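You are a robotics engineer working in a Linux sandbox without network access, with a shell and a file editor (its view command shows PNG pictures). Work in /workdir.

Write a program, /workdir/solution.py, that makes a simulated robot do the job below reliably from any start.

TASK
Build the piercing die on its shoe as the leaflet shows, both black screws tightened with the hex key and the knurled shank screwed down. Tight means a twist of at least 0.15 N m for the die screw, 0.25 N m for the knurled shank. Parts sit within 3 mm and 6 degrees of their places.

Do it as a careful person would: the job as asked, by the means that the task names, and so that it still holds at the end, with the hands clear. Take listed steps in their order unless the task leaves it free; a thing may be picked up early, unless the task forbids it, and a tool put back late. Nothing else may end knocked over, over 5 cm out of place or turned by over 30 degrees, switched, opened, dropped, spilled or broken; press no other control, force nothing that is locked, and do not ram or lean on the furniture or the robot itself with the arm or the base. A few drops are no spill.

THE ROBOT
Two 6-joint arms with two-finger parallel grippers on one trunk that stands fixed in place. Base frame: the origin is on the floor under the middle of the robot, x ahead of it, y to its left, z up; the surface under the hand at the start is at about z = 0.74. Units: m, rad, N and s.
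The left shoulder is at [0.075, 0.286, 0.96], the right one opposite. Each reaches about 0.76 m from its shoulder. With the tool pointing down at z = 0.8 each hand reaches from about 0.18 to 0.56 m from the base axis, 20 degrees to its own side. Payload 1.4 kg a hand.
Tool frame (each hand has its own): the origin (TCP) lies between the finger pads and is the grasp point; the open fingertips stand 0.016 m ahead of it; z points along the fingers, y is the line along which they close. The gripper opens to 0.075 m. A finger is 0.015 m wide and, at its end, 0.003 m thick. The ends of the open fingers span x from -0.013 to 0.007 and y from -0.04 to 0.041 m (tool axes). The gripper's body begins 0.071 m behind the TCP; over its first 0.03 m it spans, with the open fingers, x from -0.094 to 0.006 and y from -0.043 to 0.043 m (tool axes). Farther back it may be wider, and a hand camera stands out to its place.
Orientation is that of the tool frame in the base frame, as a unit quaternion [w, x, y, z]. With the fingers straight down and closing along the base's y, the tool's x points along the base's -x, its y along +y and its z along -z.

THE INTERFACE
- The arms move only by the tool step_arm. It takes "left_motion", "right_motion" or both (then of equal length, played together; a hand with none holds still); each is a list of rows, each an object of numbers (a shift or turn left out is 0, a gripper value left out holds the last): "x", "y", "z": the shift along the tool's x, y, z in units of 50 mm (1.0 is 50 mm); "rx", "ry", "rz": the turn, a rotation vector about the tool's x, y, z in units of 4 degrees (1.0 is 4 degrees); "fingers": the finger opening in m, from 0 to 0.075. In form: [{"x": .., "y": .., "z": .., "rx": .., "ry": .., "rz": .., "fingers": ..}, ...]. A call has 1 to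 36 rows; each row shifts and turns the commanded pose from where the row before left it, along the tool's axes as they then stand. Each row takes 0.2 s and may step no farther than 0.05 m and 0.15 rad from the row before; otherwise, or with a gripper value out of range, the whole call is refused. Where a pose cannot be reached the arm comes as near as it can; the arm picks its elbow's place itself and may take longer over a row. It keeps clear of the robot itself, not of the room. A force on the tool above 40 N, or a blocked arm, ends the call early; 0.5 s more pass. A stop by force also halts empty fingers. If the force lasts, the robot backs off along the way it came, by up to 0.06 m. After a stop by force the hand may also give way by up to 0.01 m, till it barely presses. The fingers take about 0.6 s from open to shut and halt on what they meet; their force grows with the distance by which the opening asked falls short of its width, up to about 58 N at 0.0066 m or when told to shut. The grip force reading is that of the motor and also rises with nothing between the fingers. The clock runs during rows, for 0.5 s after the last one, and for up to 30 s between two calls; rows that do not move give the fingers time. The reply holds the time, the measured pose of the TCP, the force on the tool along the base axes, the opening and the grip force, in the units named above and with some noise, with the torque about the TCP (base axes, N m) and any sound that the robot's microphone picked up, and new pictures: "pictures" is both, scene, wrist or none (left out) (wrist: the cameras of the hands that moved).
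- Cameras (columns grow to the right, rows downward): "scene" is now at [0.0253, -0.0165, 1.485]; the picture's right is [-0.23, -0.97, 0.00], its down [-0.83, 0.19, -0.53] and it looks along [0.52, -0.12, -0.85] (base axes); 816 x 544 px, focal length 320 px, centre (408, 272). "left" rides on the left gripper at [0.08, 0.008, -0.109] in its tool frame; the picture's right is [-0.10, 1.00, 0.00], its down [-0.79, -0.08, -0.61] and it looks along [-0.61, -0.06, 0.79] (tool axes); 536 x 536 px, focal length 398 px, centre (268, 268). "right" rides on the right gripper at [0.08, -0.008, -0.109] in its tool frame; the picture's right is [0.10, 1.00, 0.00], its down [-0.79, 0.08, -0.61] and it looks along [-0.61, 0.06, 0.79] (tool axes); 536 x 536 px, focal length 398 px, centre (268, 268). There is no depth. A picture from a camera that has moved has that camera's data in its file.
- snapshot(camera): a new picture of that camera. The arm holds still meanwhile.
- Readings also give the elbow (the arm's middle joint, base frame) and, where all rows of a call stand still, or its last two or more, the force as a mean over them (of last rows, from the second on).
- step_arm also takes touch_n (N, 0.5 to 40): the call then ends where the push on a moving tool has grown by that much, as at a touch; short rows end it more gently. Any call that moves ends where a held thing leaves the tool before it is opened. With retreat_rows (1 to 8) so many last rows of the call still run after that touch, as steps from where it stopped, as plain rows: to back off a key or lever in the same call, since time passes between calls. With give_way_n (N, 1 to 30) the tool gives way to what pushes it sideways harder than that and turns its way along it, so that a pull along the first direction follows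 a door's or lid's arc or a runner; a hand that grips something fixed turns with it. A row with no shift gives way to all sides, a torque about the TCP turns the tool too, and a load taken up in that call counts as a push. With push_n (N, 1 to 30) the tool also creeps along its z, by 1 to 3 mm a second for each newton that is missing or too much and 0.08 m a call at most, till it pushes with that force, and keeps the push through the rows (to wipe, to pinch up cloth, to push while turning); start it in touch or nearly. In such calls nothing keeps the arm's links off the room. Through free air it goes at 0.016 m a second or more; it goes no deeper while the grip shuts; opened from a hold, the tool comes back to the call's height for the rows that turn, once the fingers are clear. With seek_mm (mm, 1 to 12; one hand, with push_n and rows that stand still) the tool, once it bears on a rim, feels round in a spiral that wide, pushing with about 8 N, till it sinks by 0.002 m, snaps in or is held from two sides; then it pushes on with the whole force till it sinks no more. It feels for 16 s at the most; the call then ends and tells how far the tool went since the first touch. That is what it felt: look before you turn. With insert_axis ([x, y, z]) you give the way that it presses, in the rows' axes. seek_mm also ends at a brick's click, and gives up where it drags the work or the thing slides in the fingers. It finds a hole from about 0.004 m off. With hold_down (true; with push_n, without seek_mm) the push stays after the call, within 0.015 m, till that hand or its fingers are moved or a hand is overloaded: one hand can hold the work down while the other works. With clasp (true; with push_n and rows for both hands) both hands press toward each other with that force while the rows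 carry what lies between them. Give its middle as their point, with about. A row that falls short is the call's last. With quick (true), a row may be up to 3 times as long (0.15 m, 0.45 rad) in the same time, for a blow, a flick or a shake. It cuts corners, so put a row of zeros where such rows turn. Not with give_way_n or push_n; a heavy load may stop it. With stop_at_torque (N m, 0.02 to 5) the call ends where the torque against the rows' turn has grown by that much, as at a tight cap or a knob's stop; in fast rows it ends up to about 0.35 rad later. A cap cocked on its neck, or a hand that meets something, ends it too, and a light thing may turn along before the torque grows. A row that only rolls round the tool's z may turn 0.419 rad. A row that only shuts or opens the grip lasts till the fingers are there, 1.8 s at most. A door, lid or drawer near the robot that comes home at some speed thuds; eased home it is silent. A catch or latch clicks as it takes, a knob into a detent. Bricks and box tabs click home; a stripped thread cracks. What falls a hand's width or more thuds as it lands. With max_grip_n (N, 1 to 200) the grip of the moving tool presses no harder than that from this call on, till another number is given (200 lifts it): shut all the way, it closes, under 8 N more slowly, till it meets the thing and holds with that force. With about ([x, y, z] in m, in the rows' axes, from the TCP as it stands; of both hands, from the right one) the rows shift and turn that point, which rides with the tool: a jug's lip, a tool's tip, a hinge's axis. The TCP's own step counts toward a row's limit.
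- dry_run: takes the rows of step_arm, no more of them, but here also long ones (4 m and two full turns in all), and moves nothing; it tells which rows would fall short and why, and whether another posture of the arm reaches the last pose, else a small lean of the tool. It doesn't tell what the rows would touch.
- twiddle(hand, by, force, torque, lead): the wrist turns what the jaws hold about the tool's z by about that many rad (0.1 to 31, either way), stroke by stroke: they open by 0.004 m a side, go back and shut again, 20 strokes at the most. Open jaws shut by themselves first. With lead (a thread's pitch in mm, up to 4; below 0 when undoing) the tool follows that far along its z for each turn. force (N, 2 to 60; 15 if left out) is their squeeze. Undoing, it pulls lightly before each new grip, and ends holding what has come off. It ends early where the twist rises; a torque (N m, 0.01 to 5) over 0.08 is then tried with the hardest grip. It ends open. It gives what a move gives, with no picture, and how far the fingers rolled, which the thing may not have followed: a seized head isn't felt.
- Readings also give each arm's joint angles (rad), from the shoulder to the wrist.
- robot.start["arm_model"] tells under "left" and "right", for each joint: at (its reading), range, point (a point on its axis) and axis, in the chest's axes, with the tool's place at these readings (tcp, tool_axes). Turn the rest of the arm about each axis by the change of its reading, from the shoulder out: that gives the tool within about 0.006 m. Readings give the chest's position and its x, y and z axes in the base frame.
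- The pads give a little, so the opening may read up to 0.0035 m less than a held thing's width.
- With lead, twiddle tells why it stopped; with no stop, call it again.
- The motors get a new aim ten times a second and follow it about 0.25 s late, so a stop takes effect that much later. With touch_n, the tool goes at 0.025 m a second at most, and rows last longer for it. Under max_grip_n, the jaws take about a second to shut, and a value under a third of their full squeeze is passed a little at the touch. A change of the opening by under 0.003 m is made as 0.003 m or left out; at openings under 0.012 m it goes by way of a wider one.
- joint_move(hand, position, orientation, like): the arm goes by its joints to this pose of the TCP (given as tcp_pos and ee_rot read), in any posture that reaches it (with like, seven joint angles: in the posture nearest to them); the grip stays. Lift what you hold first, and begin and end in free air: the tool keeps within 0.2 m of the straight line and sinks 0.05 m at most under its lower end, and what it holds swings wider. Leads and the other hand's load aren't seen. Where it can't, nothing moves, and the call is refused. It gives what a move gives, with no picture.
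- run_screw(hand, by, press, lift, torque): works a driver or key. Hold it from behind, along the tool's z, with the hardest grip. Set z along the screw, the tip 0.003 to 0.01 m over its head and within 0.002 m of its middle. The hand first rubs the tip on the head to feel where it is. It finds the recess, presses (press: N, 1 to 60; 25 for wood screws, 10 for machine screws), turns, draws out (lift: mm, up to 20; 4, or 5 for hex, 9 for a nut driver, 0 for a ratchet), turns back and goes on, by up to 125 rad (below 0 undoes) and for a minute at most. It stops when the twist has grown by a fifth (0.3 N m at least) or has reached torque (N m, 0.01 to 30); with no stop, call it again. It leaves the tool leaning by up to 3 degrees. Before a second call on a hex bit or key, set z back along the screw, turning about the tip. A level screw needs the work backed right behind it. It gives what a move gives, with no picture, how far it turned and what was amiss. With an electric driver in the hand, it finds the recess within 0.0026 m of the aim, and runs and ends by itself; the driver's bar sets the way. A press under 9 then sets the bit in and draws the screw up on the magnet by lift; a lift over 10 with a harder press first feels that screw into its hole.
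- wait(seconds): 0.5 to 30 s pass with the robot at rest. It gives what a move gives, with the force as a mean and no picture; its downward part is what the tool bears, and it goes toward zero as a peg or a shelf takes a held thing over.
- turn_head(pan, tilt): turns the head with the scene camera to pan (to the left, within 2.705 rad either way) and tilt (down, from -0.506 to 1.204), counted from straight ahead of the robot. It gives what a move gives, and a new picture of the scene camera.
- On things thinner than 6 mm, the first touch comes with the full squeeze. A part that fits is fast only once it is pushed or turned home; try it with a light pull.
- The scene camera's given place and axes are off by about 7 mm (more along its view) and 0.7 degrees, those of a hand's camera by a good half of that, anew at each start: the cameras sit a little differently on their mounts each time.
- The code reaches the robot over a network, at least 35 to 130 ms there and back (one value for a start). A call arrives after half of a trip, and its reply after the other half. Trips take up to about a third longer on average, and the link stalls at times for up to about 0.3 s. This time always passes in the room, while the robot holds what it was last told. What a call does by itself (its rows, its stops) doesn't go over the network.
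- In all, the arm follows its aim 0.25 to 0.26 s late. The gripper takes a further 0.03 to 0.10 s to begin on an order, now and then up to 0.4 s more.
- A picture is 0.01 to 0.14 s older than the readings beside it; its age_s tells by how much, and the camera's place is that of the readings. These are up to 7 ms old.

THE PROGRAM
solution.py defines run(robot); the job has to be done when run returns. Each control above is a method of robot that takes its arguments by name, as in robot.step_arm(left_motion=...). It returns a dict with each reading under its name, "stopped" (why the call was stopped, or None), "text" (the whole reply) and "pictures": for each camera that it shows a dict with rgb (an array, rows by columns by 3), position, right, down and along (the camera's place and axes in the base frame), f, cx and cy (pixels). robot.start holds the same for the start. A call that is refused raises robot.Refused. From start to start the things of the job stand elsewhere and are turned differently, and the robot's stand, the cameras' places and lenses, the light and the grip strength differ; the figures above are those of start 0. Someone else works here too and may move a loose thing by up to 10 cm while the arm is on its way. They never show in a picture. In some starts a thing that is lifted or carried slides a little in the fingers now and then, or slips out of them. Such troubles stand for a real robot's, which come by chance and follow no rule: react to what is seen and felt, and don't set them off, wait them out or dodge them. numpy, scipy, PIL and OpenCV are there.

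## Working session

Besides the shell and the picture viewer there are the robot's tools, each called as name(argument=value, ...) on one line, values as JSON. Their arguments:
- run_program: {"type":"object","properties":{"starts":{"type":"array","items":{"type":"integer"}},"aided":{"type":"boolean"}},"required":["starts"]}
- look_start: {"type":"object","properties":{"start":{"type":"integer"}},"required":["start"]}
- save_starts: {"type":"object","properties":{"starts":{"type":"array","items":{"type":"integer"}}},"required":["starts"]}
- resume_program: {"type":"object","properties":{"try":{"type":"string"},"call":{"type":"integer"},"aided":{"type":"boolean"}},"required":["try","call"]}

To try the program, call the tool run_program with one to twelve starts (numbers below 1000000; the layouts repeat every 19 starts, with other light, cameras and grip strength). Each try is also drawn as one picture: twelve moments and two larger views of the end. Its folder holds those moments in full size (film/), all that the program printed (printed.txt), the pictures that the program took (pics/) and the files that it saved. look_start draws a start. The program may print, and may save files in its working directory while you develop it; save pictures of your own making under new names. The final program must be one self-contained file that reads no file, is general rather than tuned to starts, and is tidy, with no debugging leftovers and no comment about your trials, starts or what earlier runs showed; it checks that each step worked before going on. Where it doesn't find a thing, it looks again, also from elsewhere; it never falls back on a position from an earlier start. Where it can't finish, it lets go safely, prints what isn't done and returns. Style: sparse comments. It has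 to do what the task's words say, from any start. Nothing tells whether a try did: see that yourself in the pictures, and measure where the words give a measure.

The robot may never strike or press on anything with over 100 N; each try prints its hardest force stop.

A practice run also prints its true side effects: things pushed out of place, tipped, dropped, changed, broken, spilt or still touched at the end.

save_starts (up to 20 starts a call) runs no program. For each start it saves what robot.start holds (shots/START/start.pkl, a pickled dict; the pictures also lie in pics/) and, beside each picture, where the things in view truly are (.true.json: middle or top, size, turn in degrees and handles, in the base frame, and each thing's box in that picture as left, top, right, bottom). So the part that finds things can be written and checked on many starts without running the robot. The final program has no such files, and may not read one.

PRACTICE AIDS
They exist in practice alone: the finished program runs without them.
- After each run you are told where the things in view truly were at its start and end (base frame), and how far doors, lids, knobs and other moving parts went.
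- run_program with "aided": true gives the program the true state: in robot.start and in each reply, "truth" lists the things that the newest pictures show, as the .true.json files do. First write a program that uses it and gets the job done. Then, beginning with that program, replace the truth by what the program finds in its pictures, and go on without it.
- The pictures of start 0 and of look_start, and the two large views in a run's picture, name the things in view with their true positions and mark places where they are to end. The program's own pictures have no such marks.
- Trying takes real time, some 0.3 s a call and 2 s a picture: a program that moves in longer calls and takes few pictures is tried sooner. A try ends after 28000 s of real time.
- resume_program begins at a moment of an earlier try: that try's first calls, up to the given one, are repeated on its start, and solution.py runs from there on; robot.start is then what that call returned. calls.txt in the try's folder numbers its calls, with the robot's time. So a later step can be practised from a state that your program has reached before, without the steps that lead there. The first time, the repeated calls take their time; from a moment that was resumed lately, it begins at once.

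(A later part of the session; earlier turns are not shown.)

```bash
cd /workdir && cat src/m0_geom.py src/m1_arm.py src/m2_view.py
```

```text
"""Builds the piercing die on its shoe.

Lengths are in mm. The world frame is the base frame with z = 0 on the bench top.
"""
from collections import Counter
from functools import cache
from itertools import product

import cv2
import numpy as np
from scipy.optimize import least_squares
from scipy.spatial.transform import Rotation
import pickle, time, os  #dbg

cv2.setNumThreads(1)
rad = np.radians
norm = np.linalg.norm
BENCH = np.array([0, 0, 740.0])
UP = np.array([0, 0, 1.0])


class Trouble(Exception):
    """A step did not work out."""


class Lost(Trouble):
    """A thing is no longer where it was thought to be."""

    def __init__(self, thing, how):
        super().__init__(f'the {thing.kind} {how}')
        self.thing = thing


LOG = []  #dbg
def note(*a):  #dbg
    with open('notes.txt', 'a') as f:  #dbg
        print(*[np.round(x, 2) if isinstance(x, (float, np.ndarray, np.floating)) else x for x in a], file=f)  #dbg
np.set_printoptions(precision=2, suppress=True, linewidth=170)  #dbg


# ---------------------------------------------------------------- geometry

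def shift(x=0.0, y=0.0, z=0.0):
    return np.array([[1, 0, 0, x], [0, 1, 0, y], [0, 0, 1, z], [0, 0, 0, 1.0]])


def rot_x(a):
    c, s = np.cos(a), np.sin(a)
    return np.array([[1, 0, 0, 0], [0, c, -s, 0], [0, s, c, 0], [0, 0, 0, 1]])


def rot_y(a):
    c, s = np.cos(a), np.sin(a)
    return np.array([[c, 0, s, 0], [0, 1, 0, 0], [-s, 0, c, 0], [0, 0, 0, 1]])


def rot_z(a):
    c, s = np.cos(a), np.sin(a)
    return np.array([[c, -s, 0, 0], [s, c, 0, 0], [0, 0, 1, 0], [0, 0, 0, 1]])


def frame(R, p):
    T = np.eye(4)
    T[:3, :3], T[:3, 3] = R, p
    return T


def inverse(T):
    return frame(T[:3, :3].T, -T[:3, 3] @ T[:3, :3])


def apply(T, points):
    return np.asarray(points) @ T[:3, :3].T + T[:3, 3]


def twist(x):
    """Pose from a shift and a rotation vector."""
    return frame(cv2.Rodrigues(np.array(x[3:6], float))[0], x[:3])


def untwist(T):
    return np.r_[T[:3, 3], Rotation.from_matrix(T[:3, :3]).as_rotvec()]


def adjoint(T):
    A = np.zeros((6, 6))
    A[:3, :3] = A[3:, 3:] = T[:3, :3]
    A[:3, 3:] = np.cross(T[:3, 3], T[:3, :3], axisb=0, axisc=0)
    return A


def flat(x, y, yaw=0.0, z=0.0):
    return shift(x, y, z) @ rot_z(yaw)


def about(point, angle):
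    """A turn about the upright line through a point."""
    return shift(*point) @ rot_z(angle) @ shift(*-point)


def yaw_of(T):
    return np.arctan2(T[1, 0], T[0, 0])


def wrap(a, period=2 * np.pi):
    return (a + period / 2) % period - period / 2


def unit(v):
    return v / np.maximum(norm(v, axis=-1, keepdims=True), 1e-9)


def blend(A, B, t):
    return A @ twist(untwist(inverse(A) @ B) * t)


DOWN = np.diag([-1.0, 1, -1, 1])


def pointing(heading, tilt):
    """Tool turned down, its fingers leaning by tilt toward heading, the camera on the other side."""
    return rot_z(heading) @ rot_y(-tilt) @ DOWN


# ---------------------------------------------------------------- arms

WRIST = np.array([44, 0, 166.3])
UPPER, FORE, CRANK = 264.0, np.hypot(245, 60), np.arctan2(245, 60)
JOINT_AXES = (2, 1, 1, 1, 0, 2)
LINK_MASS = np.array([0, 1.0, 0.8, 0.4, 0, 0.9])
# Slices of a finger along the tool's z: (z, lowest x, thickness). Its straight edge is at x = 7.
FINGER = np.array([(16, -3, 3), (0, -19, 6.5), (-20, -38, 14), (-35, -56, 24), (-45, -76, 33), (-60, -94, 36)])
# An arm's errors: joint zeros, sag of joints 2 to 5, backlash of joint 1, shoulder pose, camera pose.
ZERO, SAG, LASH, MOUNT, CAMERA = slice(0, 6), slice(6, 10), 10, slice(11, 17), slice(17, 23)
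ERROR_MEAN = np.r_[np.zeros(6), rad([0.05, 0.22, 0.4, 1.5]), rad(0.06), 0, 0, 2, 0, rad(-0.55), np.zeros(7)]
ERROR_SPREAD = np.r_[rad([1.8] * 6), rad([0.1, 0.15, 0.4, 0.8]), rad(0.03),
                     5, 5, 5, rad([0.4, 0.4, 0.01]), 5, 5, 5, rad([0.6] * 3)]


class Arm:
    """Kinematics of one arm, with a model of how its true pose differs from its readings."""

    def __init__(self, name, start):
        self.name = name
        self.side = 1 if name == 'left' else -1
        self.base = np.array([60, 300.0 * self.side, 220])
        swing = sorted((2.583 * self.side, -3.019 * self.side))
        self.low = np.array([swing[0], -1.536, 0.45, -1.536, -1.536, -2.059])
        self.high = np.array([swing[1], 2.059, 2.95, 1.536, 1.536, 2.059])
        self.error = ERROR_MEAN.copy()
        self.slack = 0.0
        self.q = self.wood = None
        self.read(start)
        self.command = self.reading
        self.opening = self.width
        self.mount = inverse(self.reading) @ camera_frame(start['pictures'][name])

    def read(self, reply):
        w, x, y, z = reply[self.name + '_ee_rot']
        self.reading = frame(Rotation.from_quat([x, y, z, w]).as_matrix(),
                             1000 * np.array(reply[self.name + '_tcp_pos']) - BENCH)
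        self.force = np.array(reply[self.name + '_contact_force'])
        self.torque = np.array(reply[self.name + '_ft_torque'])
        self.width = 1000 * reply[self.name + '_gripper_width']
        q = self.solve(self.reading)
        if self.q is not None:
            self.slack = np.clip(self.slack - (q[0] - self.q[0]) / ERROR_MEAN[LASH], -1, 1)
        self.q = q

    def chain(self, q):
        """Frames of the six joints and of the tool."""
        frames = [shift(*self.base) @ rot_z(q[0])]
        for step in (shift(20) @ rot_y(q[1]), shift(z=UPPER) @ rot_y(q[2] - np.pi / 2),
                     shift(245, 0, 60) @ rot_y(q[3] - np.pi / 2), shift(z=-74) @ rot_x(q[4]),
                     rot_z(q[5]), DOWN @ shift(*WRIST)):
            frames.append(frames[-1] @ step)
        return np.array(frames)

    def solve(self, T):
        """Joint angles for one pose or many; the arm is stretched where they are too far."""
        x, y, z = np.moveaxis(T[..., :3, 3] - T[..., :3, :3] @ WRIST - self.base, -1, 0)
        swing = np.arctan2(y, x)
        R = np.moveaxis(T[..., :3, :3] * (-1, 1, -1), (-2, -1), (0, 1))
        out, across = np.cos(swing) * R[0] + np.sin(swing) * R[1], np.cos(swing) * R[1] - np.sin(swing) * R[0]
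        pitch = np.arctan2(out[2], R[2, 2])
        r, z = np.hypot(x, y) - 20 + 74 * np.sin(pitch), z + 74 * np.cos(pitch)
        bend = np.arccos(np.clip((r * r + z * z - UPPER ** 2 - FORE ** 2) / (2 * UPPER * FORE), -1, 1))
        shoulder = np.arctan2(r, z) - np.arctan2(FORE * np.sin(bend), UPPER + FORE * np.cos(bend))
        elbow = bend - CRANK + np.pi / 2
        return np.stack([swing, shoulder, elbow, pitch - shoulder - elbow + np.pi,
                         np.arcsin(np.clip(-across[2], -1, 1)), np.arctan2(across[0], across[1])], -1)

    def load(self, q):
        """Gravity's torque on each joint in N m."""
        F = self.chain(q)
        p = F[:, :3, 3]
        centres = np.array([p[0], (p[1] + p[2]) / 2, (p[2] + p[3]) / 2, p[4], p[4], p[5] - 46 * F[5, :3, 2]])
        mass = np.cumsum(LINK_MASS[::-1])[::-1]
        lever = np.cumsum((centres * LINK_MASS[:, None])[::-1], 0)[::-1] - mass[:, None] * p[:6]
        axes = F[range(6), :3, JOINT_AXES]
        return 0.0098 * (lever[:, 0] * axes[:, 1] - lever[:, 1] * axes[:, 0])

    def deflection(self, load, slack):
        d = self.error[ZERO].copy()
        d[1:5] += self.error[SAG] * load[1:5]
        d[0] += self.error[LASH] * slack
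        return d

    def stand(self):
        return shift(*self.base) @ twist(self.error[MOUNT]) @ shift(*-self.base)

    def true_chain(self, q, slack):
        return self.stand() @ self.chain(q + self.deflection(self.load(q), slack))

    @property
    def pose(self):
        return self.true_chain(self.q, self.slack)[6]

    @property
    def eye(self):
        """The camera's pose in the tool frame."""
        return self.mount @ twist(self.error[CAMERA])

    def joints_for(self, T):
        """The joint readings at which the tool is truly at T, or as near as they allow."""
        q = self.solve(inverse(self.stand()) @ T)
        return np.clip(q - self.deflection(self.load(q - self.deflection(self.load(q), 0)), 0), self.low, self.high)

    def nearest(self, T):
        return T if self.margin(T) >= 0 else self.true_chain(self.joints_for(T), 0)[6]

    def margin(self, T):
        """How far the joints stay from their limits at one pose or many, in rad."""
        q = self.solve(inverse(self.stand()) @ T) - self.error[ZERO]
        return np.minimum(q - self.low, self.high - q).min(-1)

    def camera_jacobian(self, q, slack):
        """The camera's pose, and its motion in its own frame for a change of each error."""
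        F = self.true_chain(q, slack)
        camera = F[6] @ self.eye
        back = inverse(camera)
        joints = np.array([adjoint(back @ F[i])[:, 3 + JOINT_AXES[i]] for i in range(6)]).T
        return camera, np.c_[joints, joints[:, 1:5] * self.load(q)[1:5], joints[:, 0] * slack,
                             adjoint(back @ shift(*self.base)), np.eye(6)]

    def limbs(self, T):
        """The hand, the forearm and the fingers for a tool pose."""
        return [Thing('hand', T), Thing('forearm', self.chain(self.solve(T))[2]), Thing('fingers', T)]

    def around(self, swing, radius, z, tilt=0.0, roll=0.0):
        """Tool pose in cylinder coordinates about the shoulder; angles in degrees."""
        return (flat(*self.base[:2], rad(swing)) @ shift(radius, 0, z) @ rot_y(-rad(tilt))
                @ rot_z(rad(roll)) @ DOWN)

    def arc(self, A, B):
        """Poses from A to B that swing about the shoulder and turn each wrist joint evenly."""
        ends = []
        for T in (A, B):
            q = self.solve(T)
            local = apply(rot_z(-q[0]), T[:3, 3] - self.base)
            ends.append(np.r_[local, q[0], q[1] + q[2] + q[3] - np.pi, q[4], q[5]])
        change = ends[1] - ends[0]
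        count = int(max(norm(change[:3]) + 500 * abs(change[3]), 300 * abs(change[3:]).sum()) / 25) + 1
        path = []
        for t in np.arange(1, count + 1) / count:
            x, y, z, swing, pitch, lean, roll = ends[0] + t * change
            path.append(shift(*self.base) @ rot_z(swing) @ shift(x, y, z) @ rot_y(pitch) @ rot_x(lean)
                        @ rot_z(roll) @ DOWN)
        return path


# ---------------------------------------------------------------- pictures

def camera_frame(picture):
    u, _, v = np.linalg.svd(np.c_[picture['right'], picture['down'], picture['along']])
    return frame(u @ v, 1000 * np.array(picture['position']) - BENCH)


def sample(image, pixels):
    """Bilinear look-up at an array of (column, row)."""
    points = np.asarray(pixels, np.float32).reshape(-1, 2)
    count = len(points)
    grid = np.zeros((-(-count // 1024) * 1024 or 1024, 2), np.float32)
    grid[:count] = points
    values = cv2.remap(image, grid.reshape(-1, 1024, 2), None, cv2.INTER_LINEAR)
    return values.reshape(len(grid), *image.shape[2:])[:count].reshape(*np.shape(pixels)[:-1], *image.shape[2:])


class View:
    """A picture with its camera's pose; that of a hand camera follows the arm's calibration."""

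    def __init__(self, picture, arm=None):
        self.rgb = np.ascontiguousarray(picture['rgb'])
        self.f = picture['f']
        self.centre = np.array([picture['cx'], picture['cy']]) - 0.5
        self.arm = arm
        self.pose = camera_frame(picture)
        if arm:
            self.q, self.slack, self.width = arm.q, arm.slack, arm.width
        self.update()

    def update(self):
        self.free = np.zeros(self.rgb.shape[:2], np.uint8)
        self.free[2:-2, 2:-2] = 1
        if self.arm:
            self.tool = self.arm.true_chain(self.q, self.slack)[6]
            self.pose = self.tool @ self.arm.eye
            self.hide_fingers(self.tool, self.width)
            self.hide(apply(self.tool, list(product((7,), (-150, 150), (-54, -105)))), 4)

    def hide_fingers(self, tool, width):
        for side in (-1, 1):
            slices = [[(x, side * (width / 2 + y), z) for x, y in ((7, 0), (7, thick), (low, 0))]
                      for z, low, thick in FINGER]
            for a, b in zip(slices, slices[1:]):
                self.hide(apply(tool, a + b), 4)

    def hide_hand(self, arm):
        self.hide_fingers(arm.pose, arm.width)
        for solid in SHAPES['hand'].solids:
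            self.hide(apply(arm.pose, solid.vertices))

    def hide(self, points, border=2):
        local = apply(inverse(self.pose), points)
        if (local[:, 2] > 5).all():
            hull = cv2.convexHull(np.round(self.pixels(local)).astype(np.int32))
            cv2.fillConvexPoly(self.free, hull, 0)
            cv2.polylines(self.free, [hull], True, 0, 2 * border)

    def pixels(self, local):
        return local[..., :2] / np.maximum(local[..., 2:], 1) * self.f + self.centre

    def project(self, points):
        return self.pixels(apply(inverse(self.pose), points))

    def on_plane(self, pixels, z):
        rays = (np.asarray(pixels) - self.centre) / self.f @ self.pose[:3, :2].T + self.pose[:3, 2]
        return self.pose[:3, 3] + rays * (z - self.pose[2, 3]) / np.minimum(rays[..., 2:], -1e-3)

    def shows(self, pixels):
        return sample(self.free, pixels) > 0

    @property
    def image(self):
        return cv2.GaussianBlur(self.rgb.astype(np.float32), (0, 0), 0.7)
```

```bash
cd /workdir && cat src/m3_things.py src/m4_edges.py src/m4b_calib.py
```

```text
# ---------------------------------------------------------------- things

COLOURS = ['steel', 'polished', 'black', 'brass', 'bronze', 'blue', 'grey', 'bright', 'hole', 'cream', 'red']


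def ring(x, y, z, radius, count=24):
    """Points on a level circle and their tangents."""
    a = np.arange(count) * 2 * np.pi / count
    return np.c_[x + radius * np.cos(a), y + radius * np.sin(a), z + 0 * a], np.c_[-np.sin(a), np.cos(a), 0 * a]


def polygon(corners, step):
    """Points along a closed polygon and their tangents."""
    sides = np.roll(corners, -1, 0) - corners
    ends = np.r_[0, np.cumsum(norm(sides, axis=1))]
    count = max(int(ends[-1] / step), 8)
    at = (np.arange(count) + 0.5) * ends[-1] / count
    i = np.searchsorted(ends, at) - 1
    tangents = unit(sides[i])
    return corners[i] + tangents * (at - ends[i])[:, None], tangents


class Solid:
    """An upright cylinder (one size) or slab with cut corners (two sizes), from z0 to z1."""

    def __init__(self, z0, z1, size, colour, corner=0.0, chamfer=0.6, at=np.eye(4)):
        self.round = np.isscalar(size)
        self.half = np.r_[np.ones(2) * size, z1 - z0] / 2
        self.pose = at @ shift(z=(z0 + z1) / 2)
        self.colour, self.corner, self.chamfer = colour, corner, chamfer
        h = self.half[2]
        self.vertices = np.vstack([self.section(z, inset) for z, inset in
                                   ((-h, chamfer), (chamfer - h, 0), (h - chamfer, 0), (h, chamfer))])

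    def section(self, z, inset=0.0):
        a, b = self.half[:2] - inset
        if self.round:
            return apply(self.pose, ring(0, 0, z, a)[0])
        c = max(self.corner, 0.1)
        half = np.array([(a, b - c), (a - c, b), (c - a, b), (-a, b - c)])
        return apply(self.pose, np.c_[np.vstack([half, -half]), np.full(8, z)])

    def surface(self, step):
        """Points on the solid, and their normals times the area that each stands for."""
        a, b, h = self.half
        levels = max(round(2 * h / step), 2)
        points, normals = [], []
        for z in ((np.arange(levels) + 0.5) / levels * 2 - 1) * h:
            around, tangents = polygon(self.section(z), step)
            points.append(around)
            normals.append(np.cross(tangents, self.pose[:3, 2]) * norm(np.diff(around, axis=0), axis=1).max() * 2 * h / levels)
        fine = min(step * 0.7, a / 2.6)
        x, y = np.meshgrid(*(np.arange(0.5 - round(w / fine), round(w / fine)) * w / round(w / fine) for w in (a, b)))
        inside = np.hypot(x, y) < a if self.round else abs(x) + abs(y) < a + b - self.corner
        for s in (-1, 1):
            points.append(apply(self.pose, np.c_[x[inside], y[inside], np.full(inside.sum(), s * h)]))
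            normals.append(np.tile(s * self.pose[:3, 2] * 4 * a * b / x.size, (inside.sum(), 1)))
        return np.vstack(points), np.vstack(normals)


class Shape:
    """Solids, and the mouths (x, y, z, radius) of the holes in their top faces."""

    def __init__(self, solids, holes=()):
        self.solids, self.holes = solids, np.reshape(holes, (-1, 4))
        self.vertices = np.vstack([s.vertices for s in solids])
        self.height = self.vertices[:, 2].max()
        self.radius = norm(self.vertices[:, :2], axis=1).max()
        self.round = all(s.round for s in solids)
        self.skin = np.vstack([polygon(s.section(z), 8 + self.radius / 10)[0] for s in solids
                               for z in np.linspace(-s.half[2], s.half[2], 2 + int(s.half[2] / 8))])
        faces = [s.surface(1.6 + (self.radius + self.height / 4) / 14) for s in solids]
        self.points, self.normals = (np.vstack(column) for column in zip(*faces))
        self.colours = np.repeat([COLOURS.index(s.colour) for s in solids], [len(f[0]) for f in faces])
        for x, y, z, radius in self.holes:
            mouth = (norm(self.points[:, :2] - (x, y), axis=1) < radius) & (self.normals[:, 2] != 0)
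            self.colours[mouth] = COLOURS.index('hole')


def turned(*steps, bore=0):
    """A round part from its (length, diameter, colour) steps, foot first."""
    levels = np.cumsum([0] + [step[0] for step in steps])
    solids = [Solid(z0, z1, d, colour) for z0, z1, (_, d, colour) in zip(levels, levels[1:], steps)]
    return Shape(solids, [(0, 0, levels[-1], bore / 2)] if bore else ())


def drilled(size, corner, height, colour, holes, extras=()):
    return Shape([Solid(0, height, size, colour, corner, 0.3), *extras], [(x, y, height, r) for x, y, r in holes])


def clamps(x, size, height, colour):
    return [solid for s in (-1, 1) for solid in (Solid(0, height, size, colour, at=shift(s * x)),
                                                 Solid(height, height + 7, 15, colour, at=shift(s * x)))]


PINS, SCREWS = ((-23, 18), (23, -18)), ((23, 18), (-23, -18))
PILLARS, PUNCHES = ((-58, 0), (58, 0)), ((-12.5, 0), (12.5, 0))
RACK_HOLES = ((-75, 55, 8.4), (-25, 55, 8.4), (25, 55, 5.4), (75, 55, 5.4), (-75, 0, 5.4), (-25, 0, 5.4),
              (25, 0, 4), (75, 0, 4), (-50, -55, 4.4), (0, -55, 8.4), (50, -55, 8.4))
LEAN = shift(z=4) @ rot_y(np.pi / 6)


def holes(places, radius):
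    return [(x, y, radius) for x, y in places]


SHAPES = {
    'shoe': drilled((180, 100), 6, 25, 'grey', holes(PILLARS, 9) + holes(PINS, 5.9) + holes(SCREWS, 4.85),
                    clamps(104, (28, 40), 8, 'grey')),
    'rack': drilled((200, 165), 4, 25, 'cream', RACK_HOLES, clamps(111, (22, 22), 5, 'cream')),
    'block': drilled((68, 56), 3, 16, 'grey', holes(PINS, 6.1) + holes(SCREWS, 4.9) + holes(PUNCHES, 9.1)),
    'plate': drilled((160, 50), 5, 18, 'bright', holes(PILLARS, 13.1) + holes(PUNCHES, 6.1) + [(0, 0, 5.1)]),
    'pin': turned((35, 10, 'steel')),
    'button': turned((16, 16, 'brass'), (9, 19, 'brass'), bore=10.5),
    'screw': turned((21, 8, 'black'), (8, 13, 'black')),
    'pillar': turned((110, 16, 'polished')),
    'spring': turned((50, 32, 'blue'), bore=18),
    'bush': turned((18, 24, 'bronze'), (9, 30, 'bronze'), bore=17),
    'punch': turned((37, 10, 'steel'), (10, 14, 'black')),
    'shank': turned((16, 7, 'black'), (10, 44, 'black'), (37, 20, 'steel')),
    'stand': drilled((50, 50), 3, 25, 'cream', [(0, 0, 4.4)], clamps(35, (20, 20), 4, 'cream')),
    'key': Shape([Solid(0, 100, 6.6, 'black'), Solid(100, 118, (80, 18), 'red', 2, 2)]),
    'leaflet': Shape([Solid(0, 300, (150, 423), 'cream', at=LEAN @ shift(74)), Solid(0, 4, (300, 423), 'cream', at=shift(149))]),
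    'card': Shape([Solid(-1, 0, (297, 420), 'cream', chamfer=0)]),
    'die': Shape([Solid(25, 116, (160, 50), 'grey')]),
    'hand': Shape([Solid(-85, -45, (104, 96), 'black', at=shift(-44)), Solid(-215, -85, 80, 'black', at=shift(-44)),
                   Solid(-130, -98, (110, 50), 'black', at=shift(50))]),
    'fingers': Shape([Solid(-45, 16, (60, 70), 'black', at=shift(-23))]),
    'forearm': Shape([Solid(0, 330, 100, 'grey', at=shift(z=55) @ rot_y(np.pi / 2))]),
    'trunk': Shape([Solid(45, 116, (260, 850), 'grey', at=shift(38)), Solid(110, 800, 110, 'grey'),
                    *[Solid(110, 260, 120, 'grey', at=shift(60, y)) for y in (-300, 300)]]),
}


PARTS = {'pin': 2, 'block': 1, 'button': 2, 'screw': 2, 'pillar': 2, 'spring': 2, 'plate': 1, 'bush': 2, 'punch': 2,
         'shank': 1}
REVERSIBLE = ('pin', 'pillar', 'spring')
# How far from upright a part comes to rest on a flat top, in degrees.
RESTS = {'pin': (0, 90), 'block': (0,), 'button': (0, 85, 180), 'screw': (81, 180), 'pillar': (90,),
         'spring': (0, 90), 'plate': (0,), 'bush': (0, 81, 180), 'punch': (0, 87), 'shank': (108,)}


def resting(kind, tilt):
    """Pose of a part that rests at the origin."""
    T = rot_y(rad(tilt)) @ shift(z=-SHAPES[kind].height / 2)
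    return shift(z=-apply(T, SHAPES[kind].vertices)[:, 2].min()) @ T


class Thing:
    def __init__(self, kind, pose):
        self.kind, self.shape, self.pose = kind, SHAPES[kind], pose
        self.firm = kind not in PARTS and kind != 'key'

    @property
    def middle(self):
        return apply(self.pose, UP * self.shape.height / 2)

    @property
    def top(self):
        """Height of the level face on which a part may lie, or None."""
        if self.firm and self.kind in ('shoe', 'rack', 'block', 'plate'):
            return self.pose[2, 3] + self.shape.holes[0, 2]


class Obstacles:
    """Distances to the solids of some things."""

    def __init__(self, things):
        solids = [(t.pose @ s.pose, s) for t in things for s in t.shape.solids]
        self.back = np.array([inverse(T)[:3] for T, _ in solids]).reshape(-1, 3, 4)
        self.half = np.array([s.half for _, s in solids]).reshape(-1, 3, 1)
        self.round = np.array([s.round for _, s in solids], bool)

    def each(self, points, chosen=slice(None)):
        back, half, is_round = self.back[chosen], self.half[chosen], self.round[chosen]
        local = abs(back[:, :, :3] @ points.T + back[:, :, 3:])
        local[is_round, 0] = np.hypot(local[is_round, 0], local[is_round, 1])
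        local[is_round, 1] = 0
        local -= half
        return np.where(local.max(1) > 0, np.sqrt((np.maximum(local, 0) ** 2).sum(1)), local.max(1))

    def distance(self, points, horizon=30.0):
        """Distance of each point to the nearest solid, up to the horizon."""
        centre = points.mean(0)
        near = self.each(centre[None])[:, 0] < norm(points - centre, axis=1).max() + horizon
        return self.each(points, near).min(0, initial=horizon)

    def hidden(self, points, eye):
        """Which points lie behind a solid, seen from the eye."""
        start = self.back[:, :, :3] @ points.T + self.back[:, :, 3:]
        ray = self.back[:, :, :3] @ unit(eye - points).T
        ray[abs(ray) < 1e-9] = 1e-9
        half = self.half - 0.9
        a, b = (-half - start) / ray, (half - start) / ray
        enter, leave = np.minimum(a, b), np.maximum(a, b)
        s, r = start[self.round, :2], ray[self.round, :2]
        square = (r * r).sum(1)
        nearest = -(s * r).sum(1) / square
        room = nearest ** 2 - ((s * s).sum(1) - half[self.round, 0] ** 2) / square
        chord = np.where(room > 0, np.sqrt(abs(room)), -1)
        enter[self.round, 0], leave[self.round, 0] = nearest - chord, nearest + chord
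        return (np.maximum(enter.max(1), 0) < np.minimum(leave.min(1), norm(eye - points, axis=1))).any(0)


# ---------------------------------------------------------------- edge fitting

def edge_points(view, thing, pose, others):
    """Points and tangents, in the thing's frame, of the edges that the view should show."""
    to_camera = inverse(view.pose) @ pose
    eye = inverse(to_camera)[:3, 3]
    shape = thing.shape
    step = max(4 * norm(eye) / view.f, shape.radius / 22)
    lines = []
    if shape.round or thing.kind == 'key':
        for solid in shape.solids:
            hull = cv2.convexHull(view.pixels(apply(to_camera, solid.vertices)).astype(np.float32), returnPoints=False)
            lines.append(polygon(solid.vertices[hull[:, 0]], step))
    if thing.kind != 'key':
        top = shape.solids[-1 if shape.round else 0]
        if eye[2] > shape.height + 0.2 * norm(eye):
            lines.append(polygon(top.section(top.half[2], top.chamfer), step))
            lines += [ring(*hole, 20) for hole in shape.holes]
    if not lines:
        return np.zeros((0, 3)), np.zeros((0, 3))
    points, tangents = (np.vstack(column) for column in zip(*lines))
    if thing.kind == 'spring':  # its coil ends lie under its full height
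        points[:, 2] = points[:, 2].clip(3, shape.height - 3)
    world = apply(pose, points)
    seen = view.shows(view.project(world))
    seen &= ~Obstacles([Thing(thing.kind, pose), *others]).hidden(world, view.pose[:3, 3])
    return points[seen], tangents[seen]


def find_edges(image, pixels, normals, reach):
    """Offset along each normal to the strongest edge nearby, and its strength."""
    s = np.arange(-reach - 1, reach + 1.01, 0.5)
    profile = sample(image, pixels[:, None] + s[:, None] * normals[:, None])
    slope, s = norm(profile[:, 2:] - profile[:, :-2], axis=2), s[1:-1]
    k = np.argmax((slope * np.exp(-0.5 * (s / reach) ** 2))[:, 1:-1], 1) + 1
    a, b, c = (slope[np.arange(len(k)), k + j] for j in (-1, 0, 1))
    return s[k] + 0.5 * np.clip(0.5 * (a - c) / np.minimum(a - 2 * b + c, -1e-6), -1, 1), b


class Group:
    """Things that keep their places to each other, in the frame of a point near them."""

    def __init__(self, members, point):
        self.members, self.pose = members, shift(*point)

    def edges(self, view, pose, others):
        lines = []
        for thing in self.members:
            local = inverse(self.pose) @ thing.pose
            points, tangents = edge_points(view, thing, pose @ local, [t for t in others if t is not thing])
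            lines.append((apply(local, points), tangents @ local[:3, :3].T))
        return (np.vstack(column) for column in zip(*lines))


class Fit:
    """A thing's pose fitted to edges in some views.

    The pose moves along the columns of freedom (twists in the thing's frame, each as long as its
    expected error). Gives the share of edge points that were matched, and the information gained.
    """

    def __init__(self, views, thing, pose, freedom, others=(), reaches=(6, 4, 2, 2)):
        moved = np.zeros(freedom.shape[1])
        self.pose, self.share, self.count, self.information = pose, 0.0, 0, np.zeros((6, 6))
        images = [view.image for view in views]
        for reach in reaches:
            terms = [self.match(view, image, thing, others, reach) for view, image in zip(views, images)]
            J, offsets, strength = (np.concatenate(column) for column in zip(*terms))
            self.count = len(offsets)
            if self.count < 12:
                self.share = 0.0
                return
            A, step = J @ freedom, np.zeros_like(moved)
            for scale in (reach / 1.5, reach / 3, reach / 5, reach / 5):
                weights = np.clip(strength / 6 - 0.4, 0, 1) / (scale ** 2 + (offsets - A @ step) ** 2) / 4
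                step = np.linalg.solve(A.T * weights @ A + np.eye(len(step)), A.T * weights @ offsets - moved)
            moved += step
            self.pose = self.pose @ twist(freedom @ step)
            self.share = np.mean((abs(offsets - A @ step) < 0.8) & (strength > 4))
            self.information = J.T * weights @ J
        self.moved = moved

    def match(self, view, image, thing, others, reach):
        if isinstance(thing, Group):
            points, tangents = thing.edges(view, self.pose, others)
        else:
            points, tangents = edge_points(view, thing, self.pose, others)
        T = inverse(view.pose) @ self.pose
        local = apply(T, points)
        pixels = view.pixels(local)
        along = unit(view.pixels(apply(T, points + 0.1 * tangents)) - pixels)
        normals = np.c_[-along[:, 1], along[:, 0]]
        offsets, strength = find_edges(image, pixels, normals, reach)
        depth = np.maximum(local[:, 2:], 1)
        pull = np.c_[normals, -(normals * local[:, :2] / depth).sum(1)] * view.f / depth @ T[:3, :3]
        return np.c_[pull, np.cross(points, pull)], offsets, strength


def freedom(pose, *motions):
    """Twists in a thing's frame for motions in the world: (direction, size) or (axis, size, point)."""
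    columns = [np.r_[np.multiply(m[0], m[1]), 0, 0, 0] if len(m) == 2
               else m[1] * np.r_[np.cross(m[2], m[0]), m[0]] for m in motions]
    return adjoint(inverse(pose)) @ np.array(columns).T


def sliding(thing, pose, mm, angle, lift=0.01):
    middle = apply(pose, UP * thing.shape.height / 2)
    return freedom(pose, ((1, 0, 0), mm), ((0, 1, 0), mm), (UP, lift), (UP, angle, middle))


def loose(mm, angle):
    return np.diag([mm] * 3 + [angle] * 3)


def register(view, thing, others, span):
    """Fits the pose of a big thing that may lie span pixels from where it is expected."""
    if span < 8:
        return Fit([view], thing, thing.pose, loose(3, 0.015), others, (span, 3, 2, 2))
    image = view.image
    slope = np.sqrt((cv2.Sobel(image, -1, 1, 0) ** 2 + cv2.Sobel(image, -1, 0, 1) ** 2).sum(2))
    slope = cv2.GaussianBlur(np.minimum(slope, 100), (0, 0), 2) * view.free
    offsets = np.mgrid[-span:span + 1:2, -span:span + 1:2].reshape(2, -1).T
    fits = []
    for turn in (0, -0.05, 0.05) if span > 25 else (0,):
        pose = thing.pose @ rot_z(turn)
        points = edge_points(view, thing, pose, others)[0]
        if len(points):
            best = offsets[sample(slope, view.project(apply(pose, points)) + offsets[:, None]).mean(1).argmax()]
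            pose = shift(*view.pose[:3, :2] @ best * apply(inverse(view.pose), pose[:3, 3])[2] / view.f) @ pose
        fits.append(Fit([view], thing, pose, loose(15, 0.05), others, (8, 6, 4, 3, 2, 2)))
    return max(fits, key=lambda fit: fit.share)


# ---------------------------------------------------------------- calibration

FINGERTIPS = np.array([(6.0, -39.0, 16.0), (6.0, 39.0, 16.0)])


def find_fingertips(views):
    """Pixels of the open fingertips: the tops of the two shapes that are dark in every view."""
    arm = views[0].arm
    grey = np.percentile([cv2.cvtColor(view.rgb, cv2.COLOR_RGB2GRAY) for view in views], 80, axis=0)
    tips = []
    for column, row in views[0].pixels(apply(inverse(arm.mount), FINGERTIPS)).astype(int):
        patch = cv2.resize(grey[row - 45:row + 60, column - 50:column + 50].astype(np.float32), None, fx=4, fy=4)
        dark = (patch < (np.percentile(patch, 3) + np.median(patch[:120])) / 2).astype(np.uint8)
        _, labels = cv2.connectedComponents(dark)
        if not labels[-1].any():
            return None
        rows, columns = np.nonzero(labels == np.bincount(labels[-1])[1:].argmax() + 1)
        top = rows.min()
        tips.append((column - 50.4 + columns[rows < top + 12].mean() / 4, row - 45.4 + top / 4))
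    return np.array(tips)


class Calibration:
    """Fits the arms' errors and the places of the fixed things to all sightings of them."""

    def __init__(self, arms, fixtures):
        self.arms, self.fixtures = arms, fixtures
        self.sightings, self.tips = [], []
        self.spread = np.r_[ERROR_SPREAD, ERROR_SPREAD, [30, 30, 0.1] * len(fixtures)]
        self.covariance = np.diag(self.spread ** 2)

    def columns(self, arm):
        first = len(ERROR_MEAN) * self.arms.index(arm)
        return slice(first, first + len(ERROR_MEAN))

    def jacobian(self, arm, q, slack, thing, seen):
        camera, by_error = arm.camera_jacobian(q, slack)
        J = np.zeros((6, len(self.spread)))
        J[:, self.columns(arm)] = adjoint(inverse(seen)) @ by_error
        first = 2 * len(ERROR_MEAN) + 3 * self.fixtures.index(thing)
        J[[0, 1, 5], range(first, first + 3)] = -1
        return untwist(inverse(thing.pose) @ camera @ seen), J

    def doubt(self, view, thing):
        """How many pixels the thing may lie from where it is expected."""
        seen = inverse(view.pose) @ thing.pose
        J = self.jacobian(view.arm, view.q, view.slack, thing, seen)[1][:3]
        return int(np.clip(3 * np.sqrt(np.trace(J @ self.covariance @ J.T)) * view.f / norm(seen[:3, 3]) + 4, 5, 60))

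    def gain(self, arm, thing, q, seen, known):
        """What a sighting would teach. The first ones are to be plain and near."""
        distance = norm(seen[:3, 3])
        if known < 2:
            return -abs(distance - 300) - 200 * abs(q[4:]).sum() + 200 * abs(seen[2, 2])
        J = self.jacobian(arm, q, 0, thing, seen)[1] / np.diag(loose(1.0, 0.003))[:, None] * 250 / distance
        return np.linalg.slogdet(np.eye(6) + J @ self.covariance @ J.T)[1]

    def add(self, view, thing, others):
        """Looks for a fixed thing in a view. Returns its pose as that view has it, or None."""
        fit = register(view, thing, others, self.doubt(view, thing))
        note('  sight', view.arm.name, thing.kind, self.doubt(view, thing), fit.count, fit.share, untwist(inverse(thing.pose) @ fit.pose) * [1, 1, 1, 57, 57, 57])  #dbg
        if fit.count < 70 or fit.share < 0.55:
            return None
        seen = inverse(view.pose) @ fit.pose
        unmodelled = adjoint(inverse(seen)) @ loose(0.35, rad(0.08))
        noise = np.linalg.inv(fit.information / 4 + np.diag([1e-3] * 3 + [10] * 3)) + unmodelled @ unmodelled.T
        self.sightings.append((view.arm, view.q, view.slack, thing, seen, np.linalg.inv(noise)))
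        return fit.pose

    def solve(self, rounds=2):
        for _ in range(rounds):
            H = np.diag(self.spread ** -2.0)
            g = np.r_[np.concatenate([arm.error - ERROR_MEAN for arm in self.arms]),
                      np.zeros(3 * len(self.fixtures))] / self.spread ** 2
            self.residuals = []  #dbg
            for index, (*sighting, weight) in enumerate(self.sightings):
                r, J = self.jacobian(*sighting)
                self.residuals.append(np.r_[r * [1, 1, 1, 57, 57, 57], r @ weight @ r])  #dbg
                weight = weight / (1 + r @ weight @ r / (25 if len(self.sightings) > 12 else 2500))
                H += J.T @ weight @ J
                g += J.T @ weight @ r
            for view, pixels in self.tips:
                def miss(change):
                    return (view.pixels(apply(inverse(view.arm.eye @ twist(change)), FINGERTIPS)) - pixels).ravel()
                r = miss(np.zeros(6))
                J = np.zeros((4, len(g)))
                J[:, self.columns(view.arm)][:, CAMERA] = np.array([miss(e * 1e-4) - r for e in np.eye(6)]).T * 1e4
                H += J.T @ J / 0.7 ** 2
                g += J.T @ r / 0.7 ** 2
            self.covariance = np.linalg.inv(H)
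            step = -self.covariance @ g
            for arm in self.arms:
                arm.error += step[self.columns(arm)]
            for thing, change in zip(self.fixtures, step[2 * len(ERROR_MEAN):].reshape(-1, 3)):
                thing.pose = thing.pose @ flat(*change)
```

```bash
cd /workdir && cat src/m5_body.py src/m6_survey.py
```

```text
# ---------------------------------------------------------------- motion

def hand_cloud(side):
    """Spheres (x, y, z, radius) that cover one finger, and the rest of the hand."""
    finger = []
    for z in (16, 12, 8, 4, 0, -5, -10, -16, -23, -30, -38, -46, -55):
        low, thick = (np.interp(-z, -FINGER[:, 0], FINGER[:, i]) for i in (1, 2))
        for t in np.linspace(0, 1, 4 if z > -12 else 6):
            finger += [(7 + t * (low - 7), y, z, 0) for y in (0, thick * (1 - 0.4 * t))]
    hand = [(x, y, -70, 14) for x in np.linspace(-81, -6, 5) for y in np.linspace(-33, 33, 5)]
    hand += [(-44, 0, z, 33) for z in range(-105, -200, -22)] + [(-44, 0, -175, 44)]
    hand += [(x, 8 * side, -114, 9) for x in range(0, 80, 15)] + [(88, 8 * side, -114, 17)]
    finger, hand = np.array(finger), np.array(hand, float)
    for spheres in (finger, hand):
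        spheres[:, 3] += 0.025 * norm(spheres[:, :3] - (0, 0, 10), axis=1)
    return finger, hand


def line(A, B, step=12.0):
    change = untwist(inverse(A) @ B)
    count = int(max(norm(change[:3]), 150 * norm(change[3:])) / step) + 1
    return [A @ twist(change * i / count) for i in range(1, count + 1)]


class Body:
    """Moves the arms to true poses, clear of the known things, and takes pictures."""

    def __init__(self, robot):
        self.robot = robot
        self.arms = [Arm(name, robot.start) for name in ('left', 'right')]
        self.clouds = {arm: hand_cloud(arm.side) for arm in self.arms}
        self.things = [Thing('trunk', np.eye(4))]
        self.headroom = 150.0
        self.random = np.random.default_rng(0)
        self.holder, self.held, self.grip, self.clamp = None, None, np.eye(4), 0.0
        self.calls = 0  #dbg

    def tr(self, *names): return [(t['name'][-5:], np.array(t['centre']) * 1e3 - BENCH, t['yaw'], t['tilt']) for t in getattr(self, 'truth', []) if any(n in t['name'] for n in names)]  #dbg
    def near(self, t): return min([(np.array(x['centre']) * 1e3 - BENCH - t.middle, x['yaw'], x['tilt']) for x in getattr(self, 'truth', []) if KIND.get(x['name']) == t.kind], key=lambda x: norm(x[0]), default='')  #dbg
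    def others(self, *things):
        return [t for t in self.things if t not in things and t is not self.held]

    def surroundings(self, arm):
        """What an arm has to keep clear of: the things, the other arm and what that holds."""
        other = self.partner(arm)
        load = [Thing(self.held.kind, other.pose @ self.grip)] if self.holder is other else []
        return Obstacles(self.others() + other.limbs(other.pose) + load)

    def partner(self, arm):
        return self.arms[arm is self.arms[0]]

    def cloud(self, arm, opening):
        finger, hand = self.clouds[arm]
        finger = finger + (0, opening / 2, 0, 0)
        return np.vstack([finger, finger * (1, -1, 1, 1), hand])

    def gap(self, cloud, T, obstacles, horizon=30.0):
        points = apply(T, cloud[:, :3])
        free = np.minimum(obstacles.distance(points, horizon + 50), points[:, 2] - self.headroom)
        return min((free - cloud[:, 3]).min(), horizon)

    def raised(self, arm, T, z):
        """The pose lifted to z, and drawn toward the shoulder or pushed out as far as the reach asks."""
        outward = unit((T[:3, 3] - arm.base) * (1, 1, 0))
        for radial in (0, -10, 10, -20, 20, -35, 35, -50, 50, -75, 75, -100, 100, -140):
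            pose = shift(*outward * radial + UP * max(z - T[2, 3], 0)) @ T
            if arm.margin(pose) > 0:
                return pose
        return T

    def travel(self, arm, goal, fingers=None):
        for _ in range(3):
            if not self.follow(arm, *self.path(arm, goal, max(arm.width, fingers or 0)), fingers=fingers):
                return
            self.slide(arm, self.raised(arm, arm.pose, arm.pose[2, 3] + 15))
        raise Trouble(f'the {arm.name} arm is blocked')

    def path(self, arm, goal, opening):
        """The lowest clear path to a pose, and the speeds along it."""
        cloud = self.cloud(arm, opening)
        if arm is self.holder:
            cloud = np.vstack([cloud, np.insert(apply(self.grip, self.held.shape.skin), 3, 0, 1)])
        obstacles = self.surroundings(arm)
        start = arm.pose
        ends = [(T[:3, 3], self.gap(cloud, T, obstacles)) for T in (start, goal)]
        best = None
        for z in (0, 60, 90, 120, 150, 180, 220, 260, 310):
            if 0 < z < min(start[2, 3], goal[2, 3]):
                continue
            a, b = self.raised(arm, start, z), self.raised(arm, goal, z)
            path = [arm.nearest(T) for T in line(start, a) + arm.arc(a, b) + line(b, goal)]
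            gaps = [self.gap(cloud, T, obstacles, 45) for T in path]
            wanted = [min(18, *(gap - 1 + 0.3 * norm(T[:2, 3] - p[:2]) for p, gap in ends)) for T in path]
            score = np.subtract(gaps, wanted).min()
            if best is None or score > best[0]:
                best = (score, path, gaps)
            if score >= 0:
                break
        score, path, gaps = best
        if score < 0: note('  tight path', score, arm.name, start[:3, 3], goal[:3, 3], min(gaps))  #dbg
        if score < -12 and min(gaps) < 0:
            raise Trouble('no clear path')
        return path, np.clip(np.array(gaps) * 1.1, 12, 45)

    def take(self, reply):
        for arm in self.arms:
            arm.read(reply)
        self.reply = reply
        self.calls += 1  #dbg
        if reply.get('truth'): self.truth = reply['truth']  #dbg
        return reply

    def send(self, arm, commands, fingers=None, **options):
        """Plays commanded poses, one a row. Returns whether it was stopped."""
        for first in range(0, len(commands), 36):
            rows = []
            for T in commands[first:first + 36]:
                step = untwist(inverse(arm.command) @ T) / np.r_[[50] * 3, [rad(4)] * 3]
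                rows.append(dict(zip(('x', 'y', 'z', 'rx', 'ry', 'rz'), step.tolist())))
                arm.command = T
            if fingers is not None:
                arm.opening = float(np.clip(fingers, 0, 75))
                rows[0]['fingers'] = arm.opening / 1000
            reply = self.take(self.robot.step_arm(**{arm.name + '_motion': rows}, **options))
            stopped = bool(reply['stopped']) or any('out of reach' in key for key in reply)
            if stopped:
                note('  STOP', arm.name, reply['stopped'], [(k, reply[k]) for k in reply if 'reach' in k], arm.force, arm.width)  #dbg
                arm.command = arm.reading
                self.take(self.robot.wait(seconds=0.5))
            if arm is self.holder and arm.width < self.clamp - 3:
                self.held.pose = arm.pose @ self.grip
                lost, self.holder, self.held = self.held, None, None
                raise Lost(lost, 'slipped out of the fingers')
            if stopped:
                return True
        return False

    def follow(self, arm, path, speed=45.0, **options):
        """Goes through true poses at speed mm a row."""
        corners = [arm.command] + [arm.chain(arm.joints_for(T))[6] for T in path]
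        steps = [untwist(inverse(A) @ B) for A, B in zip(corners, corners[1:])]
        rows = np.cumsum(np.r_[0, np.array([max(norm(s[:3]), 330 * norm(s[3:]), 1e-6) for s in steps]) / speed])
        count = int(rows[-1]) + 1
        commands = []
        for at in np.interp(np.arange(1, count + 1) / count * rows[-1], rows, range(len(corners))):
            i = min(int(at), len(steps) - 1)
            commands.append(corners[i] @ twist(steps[i] * (at - i)))
        return self.send(arm, commands, **options)

    def slide(self, arm, goal, speed=12.0, **options):
        return self.follow(arm, line(arm.pose, goal)[1:-1] + [goal], speed, **options)

    def stay(self, arm, rows=1, **options):
        return self.send(arm, [arm.command] * rows, **options)

    def look(self, arm):
        """A picture, taken once the arm has come to rest."""
        for _ in range(6):
            before = arm.q
            self.stay(arm)
            if abs(arm.q - before).max() < 0.004:
                break
        if _ > 1: note('  settle', _, arm.force, arm.torque)  #dbg
        reply = self.robot.snapshot(camera=arm.name)
        self.calls += 1; gather(self, reply)  #dbg
        return View(reply['pictures'][arm.name], arm)

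    def park(self, arm):
        self.travel(arm, arm.around(75 * arm.side, 270, 260))

    def use(self, arm):
        """Gets the other arm out of the way."""
        other = self.partner(arm)
        if other is not self.holder and other.q[0] * other.side < rad(70):
            self.park(other)

    def approach(self, arm, goal):
        """Takes an empty hand to a pose if there is a clear path."""
        try:
            self.travel(arm, goal, fingers=75)
        except Trouble:
            return False
        return True

    def visit(self, arm, goal):
        self.use(arm)
        return self.approach(arm, goal)

    def aim(self, arm, point, distance, turn, tilt, lean=0.0, row=130):
        """Tool pose from which the camera sees the point above the fingertips; angles in degrees."""
        heading = np.arctan2(*(point - arm.base)[1::-1])
        T = pointing(heading + rad(turn), rad(tilt)) @ rot_x(rad(lean))
        target = apply(T @ arm.eye, distance * unit(np.array([0, row - 268, 398.0])))
        return shift(*point - target) @ T


# ---------------------------------------------------------------- getting to know the bench

class Surveyor(Body):
    """Finds the things on the bench and keeps track of them."""

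    def find_fixtures(self):
        for arm in self.arms:
            self.park(arm)
        for pan in (0, -0.35, 0.35, -0.7, 0.7):
            scene = View(self.take(self.robot.turn_head(pan=pan, tilt=1.0))['pictures']['scene'])
            found = [Overview(scene).find(kind) for kind in ('shoe', 'rack', 'key', 'leaflet')]
            if all(found):
                self.scene = scene
                self.shoe, self.rack, self.key, self.leaflet = found
                self.things += found
                return
        raise Trouble('the shoe, the rack, the key and the leaflet were not all found')

    def calibrate(self):
        fixtures = [self.shoe, self.rack]
        self.calibration = calibration = Calibration(self.arms, fixtures)
        obstacles = Obstacles(self.things)
        self.views = []
        for arm in self.arms:
            cloud, choices = self.cloud(arm, 75), []
            for thing in fixtures * 2000:
                T = self.aim(arm, apply(thing.pose, UP * 25), *self.random.uniform((230, -100, -30, -30), (520, 100, 45, 30)))
                if T[0, 3] > 200 and arm.margin(T) > 0.1 and self.gap(cloud, T, obstacles, 60) > 25:
                    choices.append((T, thing, arm.joints_for(T), inverse(T @ arm.eye) @ thing.pose))
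                    if len(choices) > 100:
                        break
            note(arm.name, 'choices', len(choices))  #dbg
            views, good = [], 0
            while choices and good < 9 and len(views) < 14:
                T, thing, _, _ = choices.pop(np.argmax([calibration.gain(arm, *c[1:], good) for c in choices]))
                if not self.visit(arm, T):
                    continue
                views.append(self.look(arm))
                LOG.append(('cal', arm.name, thing.kind, views[-1].rgb, arm.q, arm.slack, arm.width))  #dbg
                if calibration.add(views[-1], thing, self.others(thing)) is not None:
                    calibration.solve()
                    good += 1
            if len(views) > 3 and (tips := find_fingertips(views)) is not None:
                calibration.tips.append((views[0], tips))
            self.views += views
            self.park(arm)
        calibration.solve(3)
        for arm in self.arms: e = arm.error; note(arm.name, np.degrees(e[:11]), e[11:14], np.degrees(e[14:16]), e[17:20], np.degrees(e[20:]))  #dbg
        note('resid', np.median(abs(np.array(calibration.residuals)), 0), [np.r_[t.pose[:2, 3], yaw_of(t.pose) * 57.3] for t in fixtures])  #dbg

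    def map_bench(self):
        """Sets the scene picture right by the calibrated shoe and rack, and finds the rest of the fixed things."""
        overview = Overview(self.scene)
        seen, true = [], []
        for thing in (self.shoe, self.rack):
            pose = overview.find(thing.kind).pose
            pose = Fit([self.scene], thing, pose, sliding(thing, pose, 4, 0.04), (), (3, 2, 2)).pose
            corners = thing.shape.solids[0].section(thing.shape.solids[0].half[2])
            seen.append(self.scene.project(apply(pose, corners)))
            true.append(apply(thing.pose, corners))
        seen, true, first = np.vstack(seen), np.vstack(true), self.scene.pose
        spread = np.r_[[15] * 3, [0.03] * 3]

        def misses(x):
            self.scene.pose = first @ twist(x * spread)
            return np.r_[(self.scene.project(true) - seen).ravel() / 1.5, x]

        misses(least_squares(misses, np.zeros(6)).x)
        overview = Overview(self.scene)
        self.bench = overview.bench().astype(float)
        self.bench[self.bench[:, 0] > self.bench[:, 0].mean(), 0] -= 45  # posts stand on its back edge
        for thing in (self.key, self.leaflet):
            thing.pose = (overview.find(thing.kind) or thing).pose
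        self.key.pose = flat(*self.key.pose[:2, 3], yaw_of(self.shoe.pose), 6)
        self.stand = Thing('stand', shift(z=-6) @ self.key.pose)
        self.things.append(self.stand)

    def on_bench(self, points, inset):
        outline = self.bench.astype(np.float32)
        return np.array([cv2.pointPolygonTest(outline, (float(p[0]), float(p[1])), True) > inset for p in points])

    def sweep(self, points, times=1.5, arms=None):
        """Takes pictures till each point has been seen some times, from near and from different sides."""
        obstacles = Obstacles(self.others())
        choices, worth, rays = [], [], []
        for arm in arms or self.arms:
            cloud = self.cloud(arm, 75)
            for point in points[self.random.integers(len(points), size=min(500, 150 + 5 * len(points)))]:
                T = self.aim(arm, point, *self.random.uniform((200, -80, -25, -15), (440, 80, 35, 15)))
                if arm.margin(T) > 0.05 and self.gap(cloud, T, obstacles) > 15:
                    camera = T @ arm.eye
                    local = apply(inverse(camera), points)
                    u, v = (local[:, :2] / np.maximum(local[:, 2:], 1) * 398).T
                    clear = (abs(u) < 235) & (v > -235) & ((v < -75) | (abs(u) < 70) & (v < 100))
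                    clear &= ~obstacles.hidden(points, camera[:3, 3])
                    choices.append((arm, T))
                    rays.append(unit(camera[:3, 3] - points))
                    worth.append(clear * np.clip(4 * rays[-1][:, 2] - 1.6, 0, 1)
                                 * np.interp(norm(local, axis=1), (200, 380, 520), (1, 0.8, 0)))
        worth, rays = np.array(worth), np.array(rays)
        need, chosen = np.full(len(points), float(times)), []
        while choices and len(chosen) < 36:
            gains = (worth * np.minimum(need, 1)).sum(1)
            best = gains.argmax()
            if gains[best] < 0.1 + len(points) / 160:
                break
            chosen.append(choices[best])
            need = np.maximum(need - worth[best], 0)
            worth = worth * np.where(((rays * rays[best]).sum(2) > 0.94) & (worth[best] > 0.3), 0.15, 1)
            worth[best] = 0
        views = []
        for arm, T in sorted(chosen, key=lambda c: (c[0].side, c[0].solve(c[1])[0])):
            if self.visit(arm, T):
                views.append(self.look(arm))
                LOG.append(('pic', arm.name, 'sweep', views[-1].rgb, arm.q, arm.slack, arm.width))  #dbg
        note('sweep', len(points), len(views), (need > 0.5).sum(), (need >= times).sum())  #dbg
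        return views

    def locate_key(self):
        around = apply(self.stand.pose, [(x, y, z) for x, z in ((-35, 126), (35, 126), (-40, 20), (40, 20)) for y in (-20, 20)])
        views = self.sweep(around, 2.5)
        others = self.others(self.key, self.stand)
        evidence = [Evidence(view, self.bench, others) for view in views]
        for thing, span in ((self.key, 32), (self.stand, 16)):
            guess = Guess(thing.kind, thing.pose, evidence, others).search(span, rad(8))
            pose = guess.thing.pose
            fit = Fit(views, thing, pose, sliding(thing, pose, 3, 0.05, 1), others)
            note(thing.kind, guess.quality, guess.cover, fit.share, pose[:3, 3] - thing.pose[:3, 3], fit.pose[:3, 3], yaw_of(fit.pose) * 57.3)  #dbg
            self.stand.pose = flat(*fit.pose[:2, 3], yaw_of(self.shoe.pose))
            thing.pose = fit.pose
            others.append(thing)
        for view in views: shot(self, view, 'key', self.key, self.stand, half=200)  #dbg
        return views

    def locate_leaflet(self, views):
        face = LEAN @ shift(z=148.5) @ rot_y(-np.pi / 2)
        card = Thing('card', self.leaflet.pose @ shift(-5) @ face)
        fit = Fit(views, card, card.pose, sliding(card, card.pose, 6, 0.03, 1), self.others(self.leaflet), (10, 6, 4, 2, 2))
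        note('leaflet', fit.share, fit.count, fit.moved)  #dbg
        self.leaflet.pose = (fit.pose if fit.share > 0.3 else card.pose) @ inverse(face)

    def fixed(self):
        return [t for t in self.things if t.firm or t.kind == 'key']

    def take_stock(self):
        views = self.locate_key() + self.sweep(self.bench_points())
        for view in self.views:
            view.update()
        self.locate_leaflet(self.views + views)
        self.identify(self.views + views, np.r_[self.bench.min(0), self.bench.max(0)], (None,))
        for _ in range(2):
            if self.missing():
                self.search(self.shoe.middle, np.inf, 0)
        self.headroom = 0.0

    def missing(self):
        return Counter(PARTS) - Counter(t.kind for t in self.things)

    def identify(self, views, box, supports):
        evidence = [Evidence(view, self.bench, self.things) for view in views]
        self.things += [g.thing for g in recognise(self.missing(), evidence, self.things, box, supports)]

    def search(self, centre, radius, doubt):
        """Looks around a point for the missing parts, and for those that were thought to lie within doubt of it."""
        self.things = [t for t in self.things if t in self.fixed() or norm((t.middle - centre)[:2]) >= doubt]
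        supports = [t for t in self.things if t.top and norm((t.middle - centre)[:2]) < radius + 100]
        points = np.vstack([self.bench_points(), *(apply(t.pose, t.shape.skin[-16:] * (0.7, 0.7, 0)) + UP * 35 for t in supports)])
        headroom, self.headroom = self.headroom, max(self.headroom, 75)
        views = self.sweep(points[norm((points - centre)[:, :2], axis=1) < radius + 30], 2.2)
        self.headroom = headroom
        box = np.r_[np.maximum(self.bench.min(0), centre[:2] - radius - 60), np.minimum(self.bench.max(0), centre[:2] + radius + 60)]
        self.identify(views, box, (None, *supports))

    def find_again(self, thing):
        self.things.remove(thing)
        for radius, doubt in ((130, 130), (300, 130), (np.inf, 0), (np.inf, np.inf)):
            self.search(thing.middle, radius, doubt)
            if not self.missing():
                return

    def bench_points(self):
        """Places on the bench within reach and in front of the leaflet."""
        grid = np.mgrid[150:1000:30, -1100:1100:30, 15:16].reshape(3, -1).T.astype(float)
        reach = np.min([norm(grid[:, :2] - arm.base[:2], axis=1) for arm in self.arms], 0)
        return grid[self.on_bench(grid, 15) & (reach < 700) & (Obstacles(self.things).distance(grid) > 3)]
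```

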